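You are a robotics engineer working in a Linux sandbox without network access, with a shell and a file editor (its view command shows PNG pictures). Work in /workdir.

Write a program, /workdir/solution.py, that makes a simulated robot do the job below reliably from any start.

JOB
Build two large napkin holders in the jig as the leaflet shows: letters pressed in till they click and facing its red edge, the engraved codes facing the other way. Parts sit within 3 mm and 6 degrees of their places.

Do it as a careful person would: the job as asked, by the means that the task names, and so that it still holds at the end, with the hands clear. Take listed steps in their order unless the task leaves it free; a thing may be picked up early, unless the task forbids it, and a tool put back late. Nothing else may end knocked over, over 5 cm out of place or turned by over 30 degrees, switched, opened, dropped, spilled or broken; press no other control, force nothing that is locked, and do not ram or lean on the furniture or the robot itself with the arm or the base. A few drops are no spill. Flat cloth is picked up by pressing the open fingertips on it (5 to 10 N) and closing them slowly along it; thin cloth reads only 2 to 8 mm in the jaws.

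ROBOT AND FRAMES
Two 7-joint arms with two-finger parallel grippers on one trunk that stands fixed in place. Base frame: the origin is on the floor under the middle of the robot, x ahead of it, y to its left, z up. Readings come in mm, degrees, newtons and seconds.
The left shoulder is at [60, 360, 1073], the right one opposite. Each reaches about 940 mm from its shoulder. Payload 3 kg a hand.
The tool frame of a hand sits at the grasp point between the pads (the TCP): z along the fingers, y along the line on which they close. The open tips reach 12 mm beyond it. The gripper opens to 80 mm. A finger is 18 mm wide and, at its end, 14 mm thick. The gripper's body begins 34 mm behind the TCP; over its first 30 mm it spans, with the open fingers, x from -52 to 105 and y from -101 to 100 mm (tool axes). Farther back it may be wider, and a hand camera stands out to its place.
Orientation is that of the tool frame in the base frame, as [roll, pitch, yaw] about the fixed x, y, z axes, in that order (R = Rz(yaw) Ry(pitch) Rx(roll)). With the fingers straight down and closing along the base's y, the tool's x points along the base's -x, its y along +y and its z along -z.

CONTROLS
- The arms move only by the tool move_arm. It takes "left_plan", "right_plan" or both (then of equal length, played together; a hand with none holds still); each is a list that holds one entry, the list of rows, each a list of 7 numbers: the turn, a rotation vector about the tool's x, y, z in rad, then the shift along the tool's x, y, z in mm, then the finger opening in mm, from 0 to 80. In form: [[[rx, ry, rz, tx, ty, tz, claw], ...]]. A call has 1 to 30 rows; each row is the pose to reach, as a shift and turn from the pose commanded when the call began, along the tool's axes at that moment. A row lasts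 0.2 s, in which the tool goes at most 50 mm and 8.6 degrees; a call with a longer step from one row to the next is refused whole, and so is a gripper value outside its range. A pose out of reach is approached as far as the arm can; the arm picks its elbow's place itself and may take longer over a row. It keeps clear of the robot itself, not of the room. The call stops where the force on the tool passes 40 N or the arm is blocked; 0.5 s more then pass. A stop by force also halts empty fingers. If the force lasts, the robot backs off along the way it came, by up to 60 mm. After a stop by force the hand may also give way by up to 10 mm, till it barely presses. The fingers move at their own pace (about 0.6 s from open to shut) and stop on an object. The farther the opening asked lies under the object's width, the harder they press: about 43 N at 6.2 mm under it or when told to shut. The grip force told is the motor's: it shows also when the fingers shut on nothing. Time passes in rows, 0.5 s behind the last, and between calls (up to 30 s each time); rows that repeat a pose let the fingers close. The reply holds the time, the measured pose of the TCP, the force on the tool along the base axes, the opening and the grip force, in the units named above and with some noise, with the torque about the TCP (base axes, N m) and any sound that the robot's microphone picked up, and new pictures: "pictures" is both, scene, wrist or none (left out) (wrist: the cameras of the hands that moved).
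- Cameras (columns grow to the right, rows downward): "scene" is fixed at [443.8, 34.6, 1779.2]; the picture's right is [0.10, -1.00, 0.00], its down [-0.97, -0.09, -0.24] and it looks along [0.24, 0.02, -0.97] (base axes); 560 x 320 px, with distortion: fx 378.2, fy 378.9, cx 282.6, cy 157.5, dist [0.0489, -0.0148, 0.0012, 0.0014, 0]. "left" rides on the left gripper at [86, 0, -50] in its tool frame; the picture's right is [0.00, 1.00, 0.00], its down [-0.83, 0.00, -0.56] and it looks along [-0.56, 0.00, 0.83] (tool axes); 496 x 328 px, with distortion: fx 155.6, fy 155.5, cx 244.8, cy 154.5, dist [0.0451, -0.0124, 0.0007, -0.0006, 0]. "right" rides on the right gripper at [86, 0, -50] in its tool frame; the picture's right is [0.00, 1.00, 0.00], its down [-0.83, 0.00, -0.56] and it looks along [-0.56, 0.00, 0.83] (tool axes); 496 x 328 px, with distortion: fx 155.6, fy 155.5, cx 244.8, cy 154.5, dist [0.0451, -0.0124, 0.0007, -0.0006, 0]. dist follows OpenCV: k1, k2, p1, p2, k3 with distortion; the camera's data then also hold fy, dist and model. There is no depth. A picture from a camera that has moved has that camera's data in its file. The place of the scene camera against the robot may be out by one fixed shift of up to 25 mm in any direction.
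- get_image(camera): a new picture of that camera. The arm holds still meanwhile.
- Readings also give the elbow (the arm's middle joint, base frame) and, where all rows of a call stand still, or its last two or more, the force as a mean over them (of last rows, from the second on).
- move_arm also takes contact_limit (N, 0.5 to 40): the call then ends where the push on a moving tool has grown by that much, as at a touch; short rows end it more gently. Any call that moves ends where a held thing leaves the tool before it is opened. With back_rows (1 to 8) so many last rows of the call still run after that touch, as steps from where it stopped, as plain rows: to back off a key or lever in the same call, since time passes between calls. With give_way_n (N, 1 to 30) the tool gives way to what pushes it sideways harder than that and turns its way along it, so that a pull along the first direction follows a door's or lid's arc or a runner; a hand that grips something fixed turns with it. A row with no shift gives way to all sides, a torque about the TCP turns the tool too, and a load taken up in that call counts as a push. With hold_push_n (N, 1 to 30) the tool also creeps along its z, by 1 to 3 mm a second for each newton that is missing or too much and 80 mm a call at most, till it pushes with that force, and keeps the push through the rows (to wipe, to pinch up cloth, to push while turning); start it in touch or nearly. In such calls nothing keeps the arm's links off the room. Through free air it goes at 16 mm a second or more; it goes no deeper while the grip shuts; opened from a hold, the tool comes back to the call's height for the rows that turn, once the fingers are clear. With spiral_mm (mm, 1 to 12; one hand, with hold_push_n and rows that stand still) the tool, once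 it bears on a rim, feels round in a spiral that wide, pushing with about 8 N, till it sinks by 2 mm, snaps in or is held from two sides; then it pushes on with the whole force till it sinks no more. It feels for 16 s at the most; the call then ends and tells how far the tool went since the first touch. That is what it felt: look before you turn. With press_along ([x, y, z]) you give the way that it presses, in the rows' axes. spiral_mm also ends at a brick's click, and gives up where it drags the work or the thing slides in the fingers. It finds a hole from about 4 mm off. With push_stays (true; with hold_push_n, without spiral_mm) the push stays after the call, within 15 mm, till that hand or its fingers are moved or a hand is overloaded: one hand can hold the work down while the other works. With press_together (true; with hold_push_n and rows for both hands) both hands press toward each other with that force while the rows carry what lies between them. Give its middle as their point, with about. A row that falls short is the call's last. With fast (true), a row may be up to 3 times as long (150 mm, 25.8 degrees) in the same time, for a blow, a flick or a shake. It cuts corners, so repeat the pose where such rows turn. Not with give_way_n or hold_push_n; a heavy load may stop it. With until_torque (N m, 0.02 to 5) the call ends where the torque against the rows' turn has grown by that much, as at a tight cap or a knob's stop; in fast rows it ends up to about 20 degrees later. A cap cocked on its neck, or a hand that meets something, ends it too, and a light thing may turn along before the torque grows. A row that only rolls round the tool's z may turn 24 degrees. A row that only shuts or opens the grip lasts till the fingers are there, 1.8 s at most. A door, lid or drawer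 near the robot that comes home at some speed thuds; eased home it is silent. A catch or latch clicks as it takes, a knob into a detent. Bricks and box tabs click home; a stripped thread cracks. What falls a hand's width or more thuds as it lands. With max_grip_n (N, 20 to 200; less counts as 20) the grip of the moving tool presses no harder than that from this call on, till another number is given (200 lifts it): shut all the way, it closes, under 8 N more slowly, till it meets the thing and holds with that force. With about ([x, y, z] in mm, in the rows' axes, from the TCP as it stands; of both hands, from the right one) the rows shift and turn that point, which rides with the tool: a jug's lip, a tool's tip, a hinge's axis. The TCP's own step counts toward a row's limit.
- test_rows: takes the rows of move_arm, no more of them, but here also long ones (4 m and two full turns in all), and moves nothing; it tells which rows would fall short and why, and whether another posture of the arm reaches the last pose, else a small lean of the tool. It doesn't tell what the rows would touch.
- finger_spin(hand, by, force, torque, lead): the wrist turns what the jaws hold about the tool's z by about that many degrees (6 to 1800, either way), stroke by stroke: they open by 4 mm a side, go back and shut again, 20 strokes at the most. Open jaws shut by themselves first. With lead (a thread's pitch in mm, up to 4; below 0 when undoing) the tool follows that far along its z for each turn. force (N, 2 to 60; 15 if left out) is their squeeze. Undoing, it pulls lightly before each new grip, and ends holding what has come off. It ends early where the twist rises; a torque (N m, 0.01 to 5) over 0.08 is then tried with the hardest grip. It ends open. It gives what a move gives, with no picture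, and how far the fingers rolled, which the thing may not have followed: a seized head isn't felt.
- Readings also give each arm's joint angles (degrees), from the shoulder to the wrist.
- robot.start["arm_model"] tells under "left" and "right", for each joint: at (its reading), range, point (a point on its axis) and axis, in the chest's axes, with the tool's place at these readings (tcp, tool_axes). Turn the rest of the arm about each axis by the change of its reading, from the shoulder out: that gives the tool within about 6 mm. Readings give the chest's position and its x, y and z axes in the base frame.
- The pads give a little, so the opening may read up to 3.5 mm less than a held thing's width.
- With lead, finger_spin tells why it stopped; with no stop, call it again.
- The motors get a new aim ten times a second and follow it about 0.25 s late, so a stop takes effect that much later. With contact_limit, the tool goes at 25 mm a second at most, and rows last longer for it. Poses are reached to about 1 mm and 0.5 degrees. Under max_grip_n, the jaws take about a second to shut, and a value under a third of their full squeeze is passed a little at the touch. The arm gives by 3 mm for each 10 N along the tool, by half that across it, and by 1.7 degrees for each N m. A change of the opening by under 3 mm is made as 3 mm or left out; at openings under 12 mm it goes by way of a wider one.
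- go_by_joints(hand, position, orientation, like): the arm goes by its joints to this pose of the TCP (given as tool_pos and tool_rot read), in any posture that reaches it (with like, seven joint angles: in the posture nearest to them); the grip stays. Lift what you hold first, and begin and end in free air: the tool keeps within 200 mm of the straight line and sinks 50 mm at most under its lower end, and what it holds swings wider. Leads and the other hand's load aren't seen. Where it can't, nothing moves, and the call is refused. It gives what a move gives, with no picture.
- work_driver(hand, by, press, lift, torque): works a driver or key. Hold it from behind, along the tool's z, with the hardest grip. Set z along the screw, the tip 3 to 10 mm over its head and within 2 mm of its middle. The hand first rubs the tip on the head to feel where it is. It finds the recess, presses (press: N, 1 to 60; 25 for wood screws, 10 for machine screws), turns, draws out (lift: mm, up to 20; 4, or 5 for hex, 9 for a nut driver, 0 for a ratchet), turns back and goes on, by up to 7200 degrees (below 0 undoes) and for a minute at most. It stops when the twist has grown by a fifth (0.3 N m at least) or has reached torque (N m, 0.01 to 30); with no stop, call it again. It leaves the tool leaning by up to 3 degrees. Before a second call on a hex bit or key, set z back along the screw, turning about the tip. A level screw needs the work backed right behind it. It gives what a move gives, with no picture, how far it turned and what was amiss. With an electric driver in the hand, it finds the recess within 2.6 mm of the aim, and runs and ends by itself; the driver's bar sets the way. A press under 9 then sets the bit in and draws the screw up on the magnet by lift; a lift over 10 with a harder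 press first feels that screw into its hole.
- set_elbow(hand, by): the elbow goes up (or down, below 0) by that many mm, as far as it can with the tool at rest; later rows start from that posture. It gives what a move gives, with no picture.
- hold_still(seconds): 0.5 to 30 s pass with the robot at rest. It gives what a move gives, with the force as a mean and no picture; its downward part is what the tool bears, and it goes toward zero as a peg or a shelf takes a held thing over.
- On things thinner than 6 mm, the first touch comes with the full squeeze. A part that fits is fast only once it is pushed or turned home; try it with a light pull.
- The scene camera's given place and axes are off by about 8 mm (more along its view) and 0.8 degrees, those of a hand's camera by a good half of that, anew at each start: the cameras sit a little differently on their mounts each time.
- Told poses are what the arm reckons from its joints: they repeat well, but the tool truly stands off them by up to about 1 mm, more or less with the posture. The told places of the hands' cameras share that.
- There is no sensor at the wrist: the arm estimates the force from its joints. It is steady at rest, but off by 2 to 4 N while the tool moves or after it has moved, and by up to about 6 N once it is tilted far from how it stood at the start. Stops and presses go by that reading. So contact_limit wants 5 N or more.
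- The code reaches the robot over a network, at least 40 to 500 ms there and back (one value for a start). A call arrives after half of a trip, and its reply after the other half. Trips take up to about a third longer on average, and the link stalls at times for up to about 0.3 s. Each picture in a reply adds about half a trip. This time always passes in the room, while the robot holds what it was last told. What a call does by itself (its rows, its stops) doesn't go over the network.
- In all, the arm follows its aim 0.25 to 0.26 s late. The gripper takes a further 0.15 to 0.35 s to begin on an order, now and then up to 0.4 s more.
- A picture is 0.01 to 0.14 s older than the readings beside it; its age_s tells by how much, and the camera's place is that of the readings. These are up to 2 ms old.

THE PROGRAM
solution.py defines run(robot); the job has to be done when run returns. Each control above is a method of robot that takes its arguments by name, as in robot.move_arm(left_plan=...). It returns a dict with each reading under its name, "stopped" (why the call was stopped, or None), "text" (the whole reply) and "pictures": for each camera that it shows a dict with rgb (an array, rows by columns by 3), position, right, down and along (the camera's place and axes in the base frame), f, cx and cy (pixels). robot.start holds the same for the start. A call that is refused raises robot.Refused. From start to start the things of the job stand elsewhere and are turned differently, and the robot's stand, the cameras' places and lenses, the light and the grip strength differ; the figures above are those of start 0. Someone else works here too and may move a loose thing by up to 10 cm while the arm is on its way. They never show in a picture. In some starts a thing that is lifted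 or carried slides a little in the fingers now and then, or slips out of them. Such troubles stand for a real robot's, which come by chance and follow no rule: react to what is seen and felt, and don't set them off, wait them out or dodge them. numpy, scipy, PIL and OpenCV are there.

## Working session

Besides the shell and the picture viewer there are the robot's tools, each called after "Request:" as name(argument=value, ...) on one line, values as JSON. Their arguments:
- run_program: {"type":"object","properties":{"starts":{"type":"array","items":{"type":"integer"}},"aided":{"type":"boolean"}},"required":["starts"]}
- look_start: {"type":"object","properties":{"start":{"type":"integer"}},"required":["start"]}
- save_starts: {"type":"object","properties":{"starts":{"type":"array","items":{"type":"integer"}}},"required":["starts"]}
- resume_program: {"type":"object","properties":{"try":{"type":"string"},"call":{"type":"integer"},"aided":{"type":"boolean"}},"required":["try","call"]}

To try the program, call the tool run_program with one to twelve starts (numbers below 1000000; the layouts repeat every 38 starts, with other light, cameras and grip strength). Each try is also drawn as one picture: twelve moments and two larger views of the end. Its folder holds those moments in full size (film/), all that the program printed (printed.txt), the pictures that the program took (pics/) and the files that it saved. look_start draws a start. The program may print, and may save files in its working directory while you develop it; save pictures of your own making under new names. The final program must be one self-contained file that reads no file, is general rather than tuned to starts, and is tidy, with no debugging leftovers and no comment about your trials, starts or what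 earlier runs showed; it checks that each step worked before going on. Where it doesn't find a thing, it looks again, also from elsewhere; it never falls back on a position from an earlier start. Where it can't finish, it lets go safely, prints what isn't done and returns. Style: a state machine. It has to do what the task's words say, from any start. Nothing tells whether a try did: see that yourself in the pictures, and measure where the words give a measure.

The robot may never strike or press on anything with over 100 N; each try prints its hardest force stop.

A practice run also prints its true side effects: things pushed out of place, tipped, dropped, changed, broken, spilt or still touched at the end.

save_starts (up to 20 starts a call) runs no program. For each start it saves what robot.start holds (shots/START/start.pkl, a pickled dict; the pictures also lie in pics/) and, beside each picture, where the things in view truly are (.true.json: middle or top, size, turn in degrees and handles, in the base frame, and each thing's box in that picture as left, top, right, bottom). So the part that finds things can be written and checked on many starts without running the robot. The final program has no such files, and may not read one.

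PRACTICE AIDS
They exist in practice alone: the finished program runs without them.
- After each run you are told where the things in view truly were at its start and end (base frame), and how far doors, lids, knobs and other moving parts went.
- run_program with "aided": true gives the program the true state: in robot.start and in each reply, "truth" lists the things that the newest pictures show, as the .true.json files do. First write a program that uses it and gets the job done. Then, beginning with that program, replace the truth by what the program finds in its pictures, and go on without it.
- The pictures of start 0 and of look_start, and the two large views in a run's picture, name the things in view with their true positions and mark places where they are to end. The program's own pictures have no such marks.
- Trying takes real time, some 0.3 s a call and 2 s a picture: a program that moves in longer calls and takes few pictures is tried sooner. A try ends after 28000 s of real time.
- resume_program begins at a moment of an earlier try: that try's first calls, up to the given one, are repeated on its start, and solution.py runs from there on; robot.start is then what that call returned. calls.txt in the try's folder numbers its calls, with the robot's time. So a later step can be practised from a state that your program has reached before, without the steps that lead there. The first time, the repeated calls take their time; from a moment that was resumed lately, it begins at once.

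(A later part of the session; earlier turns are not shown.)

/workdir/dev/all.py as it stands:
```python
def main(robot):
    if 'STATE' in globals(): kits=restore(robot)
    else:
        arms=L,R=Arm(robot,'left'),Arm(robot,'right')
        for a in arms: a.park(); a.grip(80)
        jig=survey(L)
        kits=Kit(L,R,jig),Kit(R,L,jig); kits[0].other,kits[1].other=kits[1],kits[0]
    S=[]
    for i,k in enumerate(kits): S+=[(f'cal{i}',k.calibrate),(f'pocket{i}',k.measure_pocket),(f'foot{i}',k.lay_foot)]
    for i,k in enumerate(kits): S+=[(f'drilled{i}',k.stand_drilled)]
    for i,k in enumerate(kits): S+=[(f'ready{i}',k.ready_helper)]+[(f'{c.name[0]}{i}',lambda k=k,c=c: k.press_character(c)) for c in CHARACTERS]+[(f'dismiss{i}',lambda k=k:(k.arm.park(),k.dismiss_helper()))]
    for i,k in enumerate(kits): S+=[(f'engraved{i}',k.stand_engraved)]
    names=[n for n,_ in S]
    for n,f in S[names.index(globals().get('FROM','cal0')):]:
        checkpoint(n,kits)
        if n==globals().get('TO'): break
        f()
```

```bash
cd /workdir; ls; ls src dev; wc -l src/*.py dev/dbg.py dev/all.py; cat dev/mk.sh; cat src/1_geometry.py src/2_vision.py
```

```text
__pycache__
dev
pics
runs
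shots
solution.py
src
start0
v
dev:
all.py
ba.py
base.py
c0.py
c1.py
cam.py
chars_mean.pkl
clear.py
d36.py
dbg.py
e1.py
e10.py
e11.py
e2.py
e3.py
e4.py
e5.py
e6.py
e7.py
e8.py
e9.py
ik.py
kin.py
lib.py
log36.pkl
mk.sh
plate_mean.npy
reach.py
rs.py
s.py
s36.py
shapes.py
sheet.py
st.py
t1.py
t2.py
trace.py
x1.py
x2.py
x3.py
x36.npy
x4.py

src:
1_geometry.py
2_vision.py
3_arm.py
4_job.py
5_chars.py
  156 src/1_geometry.py
  244 src/2_vision.py
  163 src/3_arm.py
  303 src/4_job.py
  164 src/5_chars.py
   48 dev/dbg.py
   17 dev/all.py
 1095 total
#!/bin/bash
# mk.sh N file : solution.py from src/1..N + debug + file
cd /workdir; cat src/[1-$1]_*.py dev/dbg.py "${@:2}" > solution.py; python3 -m py_compile solution.py && echo ok
"""Builds two napkin holders in the jig, each kit with the arm on its side.

Lengths are in mm and angles in degrees. Poses are 4 x 4 matrices. The frame of a part has u to
the right and v upward as one reads it, and w out of its face, in which the origin lies. The
jig's frame has u to the right, v away from the red edge and w up from the pockets' floor.
"""
from dataclasses import dataclass

import cv2
import numpy as np
from scipy.ndimage import gaussian_filter1d, map_coordinates
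from scipy.spatial.distance import cdist
from scipy.spatial.transform import Rotation


# ---------------------------------------------------------------- poses

def shift(x=0.0, y=0.0, z=0.0):
    pose = np.eye(4)
    pose[:3, 3] = x, y, z
    return pose


def turn(axes, degrees):
    pose = np.eye(4)
    pose[:3, :3] = Rotation.from_euler(axes, degrees, degrees=True).as_matrix()
    return pose


def from_vector(vector):
    """The pose of a rotation vector in degrees followed by a shift."""
    pose = shift(*vector[3:6])
    pose[:3, :3] = cv2.Rodrigues(np.radians(vector[:3]))[0]
    return pose


def to_vector(pose):
    return np.r_[Rotation.from_matrix(pose[:3, :3]).as_rotvec(degrees=True), pose[:3, 3]]


inv = np.linalg.inv


def apply(pose, points):
    return np.asarray(points, float) @ pose[:3, :3].T + pose[:3, 3]


def gap(a, b):
    """Distance and angle between two poses."""
    vector = to_vector(inv(a) @ b)
    return np.linalg.norm(vector[3:]), np.linalg.norm(vector[:3])


def raised(pose, by):
    return shift(z=by) @ pose


def at_height(pose, z):
    return raised(pose, z - pose[2, 3])


def heading(pose):
    return np.degrees(np.arctan2(pose[1, 0], pose[0, 0]))


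def levelled(pose):
    return shift(*pose[:3, 3]) @ turn('z', heading(pose))


# ---------------------------------------------------------------- the parts

def box(u, v, width, height):
    """A rectangle, clockwise."""
    return [(u + a * width / 2, v + b * height / 2) for a, b in ((-1, 1), (1, 1), (1, -1), (-1, -1))]


def oval(u, v, half_width, half_height):
    """An ellipse, counter-clockwise."""
    return [(u + half_width * np.cos(a), v + half_height * np.sin(a)) for a in np.arange(12) * np.pi / 6]


def mirrored(half):
    """A clockwise outline from its right half."""
    return list(half) + [(-u, v) for u, v in reversed(half)]


class Shape:
    """A flat face: bright inside its clockwise outlines and dark inside the others.

    `channel` names the colour that it is bright in. With `bright_walls` its sides have that
    colour too, so that only the edges which face away from a camera tell where it is.
    """

    def __init__(self, outlines, step, holes=(), margin=4.0, channel='wood', bright_walls=False):
        self.outlines = [np.array(outline, float) for outline in outlines]
        self.holes = np.array([(u, v, 0.0) for u, v in holes]).reshape(-1, 3)
        self.half = np.abs(np.vstack(self.outlines)).max(0)
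        self.margin, self.channel, self.bright_walls = margin, channel, bright_walls
        points, tangents = [], []
        for outline in self.outlines:
            for a, b in zip(outline, np.roll(outline, -1, 0)):
                length = np.linalg.norm(b - a)
                inset = 0.8 if length > 5 else 0.0
                count = max(1, round((length - 2 * inset) / step))
                for t in inset + (np.arange(count) + 0.5) / count * (length - 2 * inset):
                    points.append([*(a + (b - a) * t / length), 0.0])
                    tangents.append([*((b - a) / length), 0.0])
        self.points, self.tangents = np.array(points), np.array(tangents)

    def template(self, scale, angle):
        """The face as drawn at so many pixels a mm, and the mask of it and its margin."""
        outlines = [o @ turn('z', angle)[:2, :2].T * (scale, -scale) for o in self.outlines]
        half = np.ceil(np.abs(np.vstack(outlines)).max(0) + self.margin * scale).astype(int)
        size = 4 * (2 * half + 1)
        face = np.zeros(size[::-1], np.uint8)
        cv2.fillPoly(face, [np.round(4 * (o + half) + 1.5).astype(np.int32) for o in outlines], 255)
        face = cv2.resize(face, None, fx=0.25, fy=0.25, interpolation=cv2.INTER_AREA)
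        mask = np.zeros_like(face)
        hull = cv2.convexHull(np.round(np.vstack(outlines) + half).astype(np.int32))
        cv2.fillPoly(mask, [hull], 1)
        cv2.polylines(mask, [hull], True, 1, max(1, round(2 * self.margin * scale)))
        return face.astype(np.float32) / 255, mask.astype(np.float32)


THICKNESS = 5.5                 # plates and characters
PIN_LENGTH = 4.5
FOOT_THICKNESS, FOOT_WIDTH = 9.0, 58.0
SLOT_U, SLOT_V = 42.0, 22.3
PLATE_TOP, SHOULDER, TAB_END = 55.9, -47.4, -55.9
POCKET_U, FENCE_HEIGHT = 95.0, 5.0

PLATE_OUTLINE = mirrored([(63, PLATE_TOP), (69, 54.3), (73.4, 49.9), (75, 43.9), (75, SHOULDER),
                          (55.5, SHOULDER), (55.5, TAB_END), (28.5, TAB_END), (28.5, SHOULDER)])
DRILLED = Shape([PLATE_OUTLINE], 3.0, holes=[
    (-35.75, 49.1), (-5.9, 0.25), (1.85, 49.1), (36.8, 0.15), (-26.15, -9.3),
    (-20.15, -32.45), (-8.75, -8.85), (4.2, -31.65), (18.85, -9.3), (24.85, -32.45)])
ENGRAVED = Shape([PLATE_OUTLINE], 3.0)
FOOT = Shape([box(0, 0, 150, FOOT_WIDTH)] + [
    box(a * SLOT_U, b * SLOT_V, 27.2, 5.6)[::-1] for a in (-1, 1) for b in (-1, 1)], 2.5)
FENCES = Shape([fence for a in (-1, 1) for b in (-1, 1) for fence in (
    box(a * 63.6, b * 33.5, 23.4, 6.4), box(a * 79.7, b * 24.5, 6.2, 24.6))], 2.5, bright_walls=True)
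RED_EDGE = Shape([box(0, 0, 378, 11.6)], 4.0, margin=8.0, channel='red')
LETTER_K = Shape([[(-17.3, 26.2), (-4.9, 26.2), (-4.9, 7.2), (4.1, 26.2), (17.0, 26.2), (5.4, 2.6),
                   (17.3, -26.3), (4.1, -26.3), (-3.0, -8.0), (-4.9, -11.8), (-4.9, -26.3),
                   (-17.3, -26.3)]], 1.2)
LETTER_N = Shape([[(-19.3, 26.2), (-3.8, 26.2), (5.3, -1.5), (5.3, 26.2), (19.3, 26.2), (19.3, -26.2),
                   (3.8, -26.2), (-5.3, 1.5), (-5.3, -26.2), (-19.3, -26.2)]], 1.2)
DIGIT_5 = Shape([[(-10.0, 13.85), (9.0, 13.85), (9.0, 9.3), (-3.75, 9.3), (-3.75, 3.3), (-1.1, 4.0),
                  (1.8, 4.1), (5.3, 3.4), (8.2, 1.2), (9.8, -1.9), (10.1, -4.9), (9.7, -8.0),
                  (7.6, -11.3), (4.3, -13.3), (0.3, -13.9), (-4.0, -13.3), (-7.1, -11.6), (-9.2, -8.9),
                  (-9.8, -6.0), (-4.2, -5.9), (-2.6, -8.2), (0.1, -9.3), (2.8, -8.0), (4.2, -4.8),
                  (2.9, -1.6), (0.4, -0.5), (-2.2, -1.2), (-4.1, -2.8), (-10.0, -2.8)]], 1.0)
DIGIT_8 = Shape([mirrored([(1.5, 13.85), (4.15, 13.35), (7.4, 11.45), (9.3, 8.7), (9.65, 5.6), (8.9, 3.05),
                           (7.1, 0.7), (9.2, -1.85), (10.2, -5.45), (9.45, -8.9), (7.4, -11.65),
                           (4.3, -13.35), (1.5, -13.85)]),
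                 oval(0, 5.9, 3.55, 3.3), oval(0, -5.2, 3.85, 4.05)], 1.0)


# ---------------------------------------------------------------- vision

BARS = [cv2.line(np.zeros((17, 17), np.uint8), (8 - a, 8 - b), (8 + a, 8 + b), 1) for a, b in (
    (8, 0), (8, 3), (6, 6), (3, 8), (0, 8), (-3, 8), (-6, 6), (-8, 3))]


class View:
    """A picture with its camera. `mount` corrects the camera's told place, in its own axes."""

    def __init__(self, picture, mount=np.eye(4), tool=None, opening=80.0):
        axes = np.array([picture['right'], picture['down'], picture['along']], float).T
        self.told = shift(*picture['position'])
        self.told[:3, :3] = Rotation.from_matrix(axes).as_matrix()
        self.mount, self.tool = mount, tool
        self.focal = np.array([picture['f'], picture.get('fy', picture['f'])])
        self.centre = np.array([picture['cx'], picture['cy']])
        self.dist = picture.get('dist', np.zeros(5))
        self.rgb = np.asarray(picture['rgb'], np.float32) / 255
        red, green, blue = np.moveaxis(self.rgb, 2, 0)
        self.light = (red + green) / 2
        self.wood = np.minimum(red, green) - 0.8 * blue
        self.red = red - np.maximum(green, blue)
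        self.free = np.zeros(red.shape, np.uint8)
        self.free[2:-2, 2:-2] = 1
        if tool is not None:
            self._mask_hand(opening)

    def _mask_hand(self, opening):
        def block(*sections):
            points = [(a * x, side * (opening / 2 + y), z) for x, ys, z in sections for y in ys for a in (-1, 1)]
            cv2.fillPoly(self.free, [cv2.convexHull(np.round(self.project(apply(self.tool, points))).astype(np.int32))], 0)

        for side in (-1, 1):
            block((9.5, (0, 14.5), 12), (9.5, (0, 14.5), -9))
            block((9.5, (7, 14.5), -9), (12, (12, 31), -36))
        self.free[int(self.project(apply(self.tool, (34, 0, -34)))[1]):] = 0

    @property
    def pose(self):
        return self.told @ self.mount

    def project(self, points, pose=None):
        """Pixels of points in the base frame; those out of sight land far outside the picture."""
        pose = self.pose if pose is None else pose
        q = (points - pose[:3, 3]) @ pose[:3, :3]
        depth = np.maximum(q[..., 2], 1.0)
        x, y = q[..., 0] / depth, q[..., 1] / depth
        k1, k2, p1, p2 = self.dist[:4]
        r = np.minimum(x * x + y * y, 4.0)
        radial = 1 + k1 * r + k2 * r * r
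        pixels = np.stack([x * radial + 2 * p1 * x * y + p2 * (r + 2 * x * x),
                           y * radial + p1 * (r + 2 * y * y) + 2 * p2 * x * y], -1) * self.focal + self.centre
        return np.where(((q[..., 2] > 1) & (r < 4))[..., None], pixels, -1e3)

    def sees(self, pixels):
        return map_coordinates(self.free, [pixels[..., 1], pixels[..., 0]], order=0) > 0

    def flatten(self, channel, plane, half, scale):
        """A channel as it lies on a plane, v upward, and where it is seen."""
        n = np.round(np.array(half) * scale).astype(int)
        u, v = np.meshgrid(np.arange(-n[0], n[0] + 1) / scale, np.arange(n[1], -n[1] - 1, -1) / scale)
        pixels = self.project(apply(plane, np.dstack([u, v, 0 * u]))).astype(np.float32)
        return cv2.remap(channel, pixels, None, cv2.INTER_LINEAR), cv2.remap(self.free, pixels, None, cv2.INTER_NEAREST) > 0

    def search(self, shape, plane, reach, angles=(0,), scale=1.0):
        """Matches of a shape on a plane, within reach of its origin: (score, pose), best first."""
        image, seen = self.flatten(getattr(self, shape.channel), plane, [reach + np.hypot(*shape.half) + shape.margin + 2] * 2, scale)
        seen = seen.astype(np.float32)
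        image = image * seen
        middle = np.array(image.shape) // 2
        n = int(reach * scale)
        window = np.s_[middle[0] - n:middle[0] + n + 1, middle[1] - n:middle[1] + n + 1]
        scores = []
        for angle in angles:
            face, mask = shape.template(scale, angle)
            face = cv2.GaussianBlur(face, (0, 0), 0.7) * mask
            count, t, tt, i, ii, it = (cv2.filter2D(a, -1, b)[window].astype(float) for a, b in (
                (seen, mask), (seen, face), (seen, face * face), (image, mask), (image * image, mask), (image, face)))
            count = np.maximum(count, 1)
            spread = np.maximum(tt - t * t / count, 0.02 * count) * (np.maximum(ii - i * i / count, 0) + 0.01 ** 2 * count)
            scores.append((it - t * i / count) / np.sqrt(spread) * np.minimum(1, count / mask.sum() / 0.8))
        best, which = np.max(scores, 0), np.argmax(scores, 0)
        matches = []
        for _ in range(4):
            row, column = np.unravel_index(best.argmax(), best.shape)
            matches.append((best[row, column], plane @ shift((column - n) / scale, (n - row) / scale) @ turn('z', angles[which[row, column]])))
            cv2.circle(best, (int(column), int(row)), int(shape.half.min() * scale), -1.0, -1)
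        return matches

    def edges(self, shape, pose, reach, chosen):
        """Where the outline's points are seen: (points, pixels, normals, weights) and how many were sought."""
        points = shape.points[chosen]
        pixels = self.project(apply(pose, points))
        along = self.project(apply(pose, points + 0.5 * shape.tangents[chosen])) - pixels
        along /= np.linalg.norm(along, axis=1, keepdims=True) + 1e-9
        normals = np.c_[along[:, 1], -along[:, 0]]
        offsets = np.arange(-reach - 1.5, reach + 1.51, 0.25)
        rays = pixels[:, None] + offsets[None, :, None] * normals[:, None]
        visible = self.sees(pixels) & self.sees(pixels - 2 * normals) & self.sees(pixels + normals)
        if shape.bright_walls:
            visible &= np.cross(shape.tangents[chosen], apply(inv(pose), self.pose[:3, 3]) - points)[:, 2] < 5
        image = getattr(self, shape.channel)
        profile = np.mean([map_coordinates(image, np.moveaxis((rays + d * along[:, None])[..., ::-1], 2, 0), order=1, mode='nearest')
                           for d in (-0.7, 0, 0.7)], 0)
        fall = -4 * gaussian_filter1d(profile, 2.2, axis=1, order=1, mode='nearest')
        peak = 6 + (fall * np.exp(-0.5 * (offsets / (1.2 * reach)) ** 2))[:, 6:-6].argmax(1)
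        rows = np.arange(len(points))
        for _ in range(2):
            peak += np.sign(fall[rows, peak + 1] - fall[rows, peak - 1]).astype(int) * (
                np.maximum(fall[rows, peak + 1], fall[rows, peak - 1]) > fall[rows, peak])
        a, b, c = (fall[rows, peak + k] for k in (-1, 0, 1))
        offset = offsets[peak] + 0.125 * (c - a) / np.maximum(2 * b - a - c, 1e-6)
        strong = np.percentile(b[visible], 75) if visible.any() else 1.0
        found = visible & (b >= np.maximum(a, c)) & (b > max(0.012, 0.25 * strong))
        seen = pixels + offset[:, None] * normals
        return (points[found], seen[found], normals[found], np.minimum(b[found] / strong, 1)), visible.sum()

    def spots(self, points, pose, reach):
        """Where dark holes are seen, in the form of `edges`, as two marks each."""
        found, seen = [], []
        for point, pixel in zip(points, self.project(apply(pose, points))):
            radius = 1.6 * self.focal[0] / np.linalg.norm(apply(pose, point) - self.pose[:3, 3])
            n = int(reach + radius + 5)
            if not self.sees(pixel + np.array(box(0, 0, 2 * radius + 5, 2 * radius + 5))).all():
                continue
            corner = np.round(pixel) - n
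            patch = cv2.getRectSubPix(self.light, (2 * n + 1, 2 * n + 1), tuple(np.round(pixel)))
            dark = 1 - patch / np.maximum(cv2.morphologyEx(cv2.GaussianBlur(patch, (0, 0), 0.7), cv2.MORPH_CLOSE, np.ones((int(radius + 3) * 2 + 1,) * 2)), 0.02)
            grid = np.dstack(np.meshgrid(np.arange(2 * n + 1), np.arange(2 * n + 1)))
            smooth = cv2.GaussianBlur(dark, (0, 0), 0.5 * radius)
            at = grid.reshape(-1, 2)[(smooth * (np.linalg.norm(grid - n, axis=2) <= reach + 1)).argmax()]
            depth = dark[at[1], at[0]]
            if depth < 0.2:
                continue
            for _ in range(3):
                weight = np.clip(dark - 0.4 * depth, 0, None) * (np.linalg.norm(grid - at, axis=2) < radius + 2)
                at = (weight[..., None] * grid).sum((0, 1)) / weight.sum()
            found += [point] * 2
            seen += [corner + at] * 2
        return (np.reshape(found, (-1, 3)), np.reshape(seen, (-1, 2)), np.tile(np.eye(2), (len(found) // 2, 1)), np.full(len(found), 6.0))

    def match_holes(self, holes, guess, reach, spread):
        """The pose near the guess at which a pattern of holes falls on dark dots."""
        scale, half = 2.0, np.abs(holes[:, :2]).max(0) + reach + 8
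        image, seen = self.flatten(self.light, guess, half, scale)
        around = cv2.morphologyEx(cv2.GaussianBlur(image, (0, 0), 1.0), cv2.MORPH_CLOSE, np.ones((17, 17)))
        dark = cv2.GaussianBlur(1 - image / np.maximum(around, 0.02), (0, 0), 1.6)
        dark -= np.max([cv2.morphologyEx(dark, cv2.MORPH_OPEN, bar) for bar in BARS], 0)
        dark *= cv2.erode(seen.astype(np.uint8), np.ones((9, 9)))
        rows, columns = np.nonzero((dark == cv2.dilate(dark, np.ones((9, 9)))) & (dark > 0.08))
        if len(rows) < 3:
            return guess
        dots = np.c_[columns - image.shape[1] // 2, image.shape[0] // 2 - rows, 0 * rows] / scale
        worth = np.minimum(dark[rows, columns] / 0.25, 1)

        def merit(pose):
            return (worth * np.exp(-(cdist(apply(pose, holes), dots) / 3) ** 2)).max(1).sum()

        turned = [turn('z', angle) for angle in np.arange(-12, 13, 3)]
        tries = [shift(*(dot - hole)) @ pose for pose in turned for hole in apply(pose, holes) for dot in dots
                 if np.linalg.norm(dot - hole) <= reach]
        if not tries:
            return guess
        distances = cdist(apply(max(tries, key=merit), holes), dots)
        paired = distances.min(1) < 5
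        pixels = self.project(apply(guess, dots[distances.argmin(1)[paired]]))
        x = np.zeros(6)
        for tolerance in (50.0, 2.0):
            x = solve(lambda x: (pixels - self.project(apply(guess @ from_vector(x), holes[paired]))).ravel(), np.ones(pixels.size), x, spread, tolerance)
        return guess @ from_vector(x)

    def misses(self, marks, pose, camera=None):
        points, pixels, normals, _ = marks
        return ((pixels - self.project(apply(pose, points), camera)) * normals).sum(1)


def solve(misses, weights, start, spread, scale):
    """Robust least squares. `spread` is how far each unknown may be expected to lie from zero."""
    x, spread = np.array(start, float), np.asarray(spread, float)
    for _ in range(4):
        r = misses(x)
        slopes = np.array([(misses(x + step) - r) * 100 for step in np.eye(len(x)) / 100]).T
        w = weights / (1 + (r / scale) ** 2) ** 2 / 0.3 ** 2
        x -= np.linalg.solve(slopes.T @ (w[:, None] * slopes) + np.diag(spread ** -2), slopes.T @ (w * r) + x / spread ** 2)
    return x


FLAT = (0.02, 0.02, 10, 10, 10, 0.02)           # spreads: turns about and shifts along u, v, w
LYING = (0.15, 0.15, 10, 10, 10, 0.5)
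FREE = (3, 3, 10, 10, 10, 4)


class Fit:
    """The pose of a shape from its edges and holes in views, and the share of them that agree."""

    def __init__(self, shape, views, guess, spread=LYING, reach=4.0, where=None, holes=None):
        chosen = np.ones(len(shape.points), bool) if where is None else where(shape.points, shape.tangents)
        holes = shape.holes if holes is None else holes
        x = np.zeros(7)
        for r in [r for r in (10.0, 6.0, 4.0, 2.5) if r <= reach] + [1.5, 1.5]:
            pose = guess @ from_vector(x)
            edges, sought = zip(*(view.edges(shape, pose, r, chosen) for view in views))
            spots = [view.spots(holes if r <= 4 else holes[:0], pose, r) for view in views]
            self.marks = [tuple(np.concatenate(pair) for pair in zip(e, s)) for e, s in zip(edges, spots)]
            is_edge = np.concatenate([np.r_[np.ones(len(e[0])), np.zeros(len(s[0]))] for e, s in zip(edges, spots)])

            def misses(x):
                pose = guess @ from_vector(x)
                return np.concatenate([view.misses(m, pose) for view, m in zip(views, self.marks)]) - x[6] * is_edge

            x = solve(misses, np.concatenate([m[3] for m in self.marks]), x, (*spread, 0.15), 0.5 * r)
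        self.pose, self.bloom = guess @ from_vector(x), x[6]
        good = np.abs(misses(x)) < 0.7
        self.share = (good * is_edge).sum() / max(sum(sought), 0.3 * chosen.sum() * len(views), 1)
        self.holes = int((good * (1 - is_edge)).sum()) // 2
        self.scatter = np.median(np.abs(misses(x))) if len(good) else np.inf


def fit_drilled(view, guess, reach=15.0, spread=FREE):
    return Fit(DRILLED, [view], view.match_holes(DRILLED.holes, guess, reach, spread), spread, 2.5)


def calibrate(sightings):
    """The mount that makes views agree, and the scatter in pixels that is left.

    `sightings` holds (shape, view, fit) of things that lie flat and still. Each view may also be
    a little off by itself, as the arm's told poses are.
    """
    poses = {shape: levelled(fit.pose) for shape, _, fit in sightings}
    views = list(dict.fromkeys(view for _, view, _ in sightings))

    def misses(x):
        mount, *errors = [from_vector(vector) for vector in x[1:].reshape(-1, 6)]
        things = {shape: pose @ error for (shape, pose), error in zip(poses.items(), errors)}
        cameras = {view: view.told @ error @ mount for view, error in zip(views, errors[len(poses):])}
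        return np.concatenate([view.misses(fit.marks[0], things[shape], cameras[view]) for shape, view, fit in sightings]) - x[0]

    spread = (0.5,) + (0.4, 0.4, 0.4, 4, 4, 4) + (0.1, 0.1, 10, 10, 10, 10) * len(poses) + (0.07, 0.07, 0.07, 0.35, 0.35, 0.35) * len(views)
    x = np.zeros(len(spread))
    for scale in (20.0, 0.7):
        x = solve(misses, 0.2 * np.concatenate([fit.marks[0][3] for *_, fit in sightings]), x, spread, scale)
    return from_vector(x[1:7]), np.median(np.abs(misses(x)))
```

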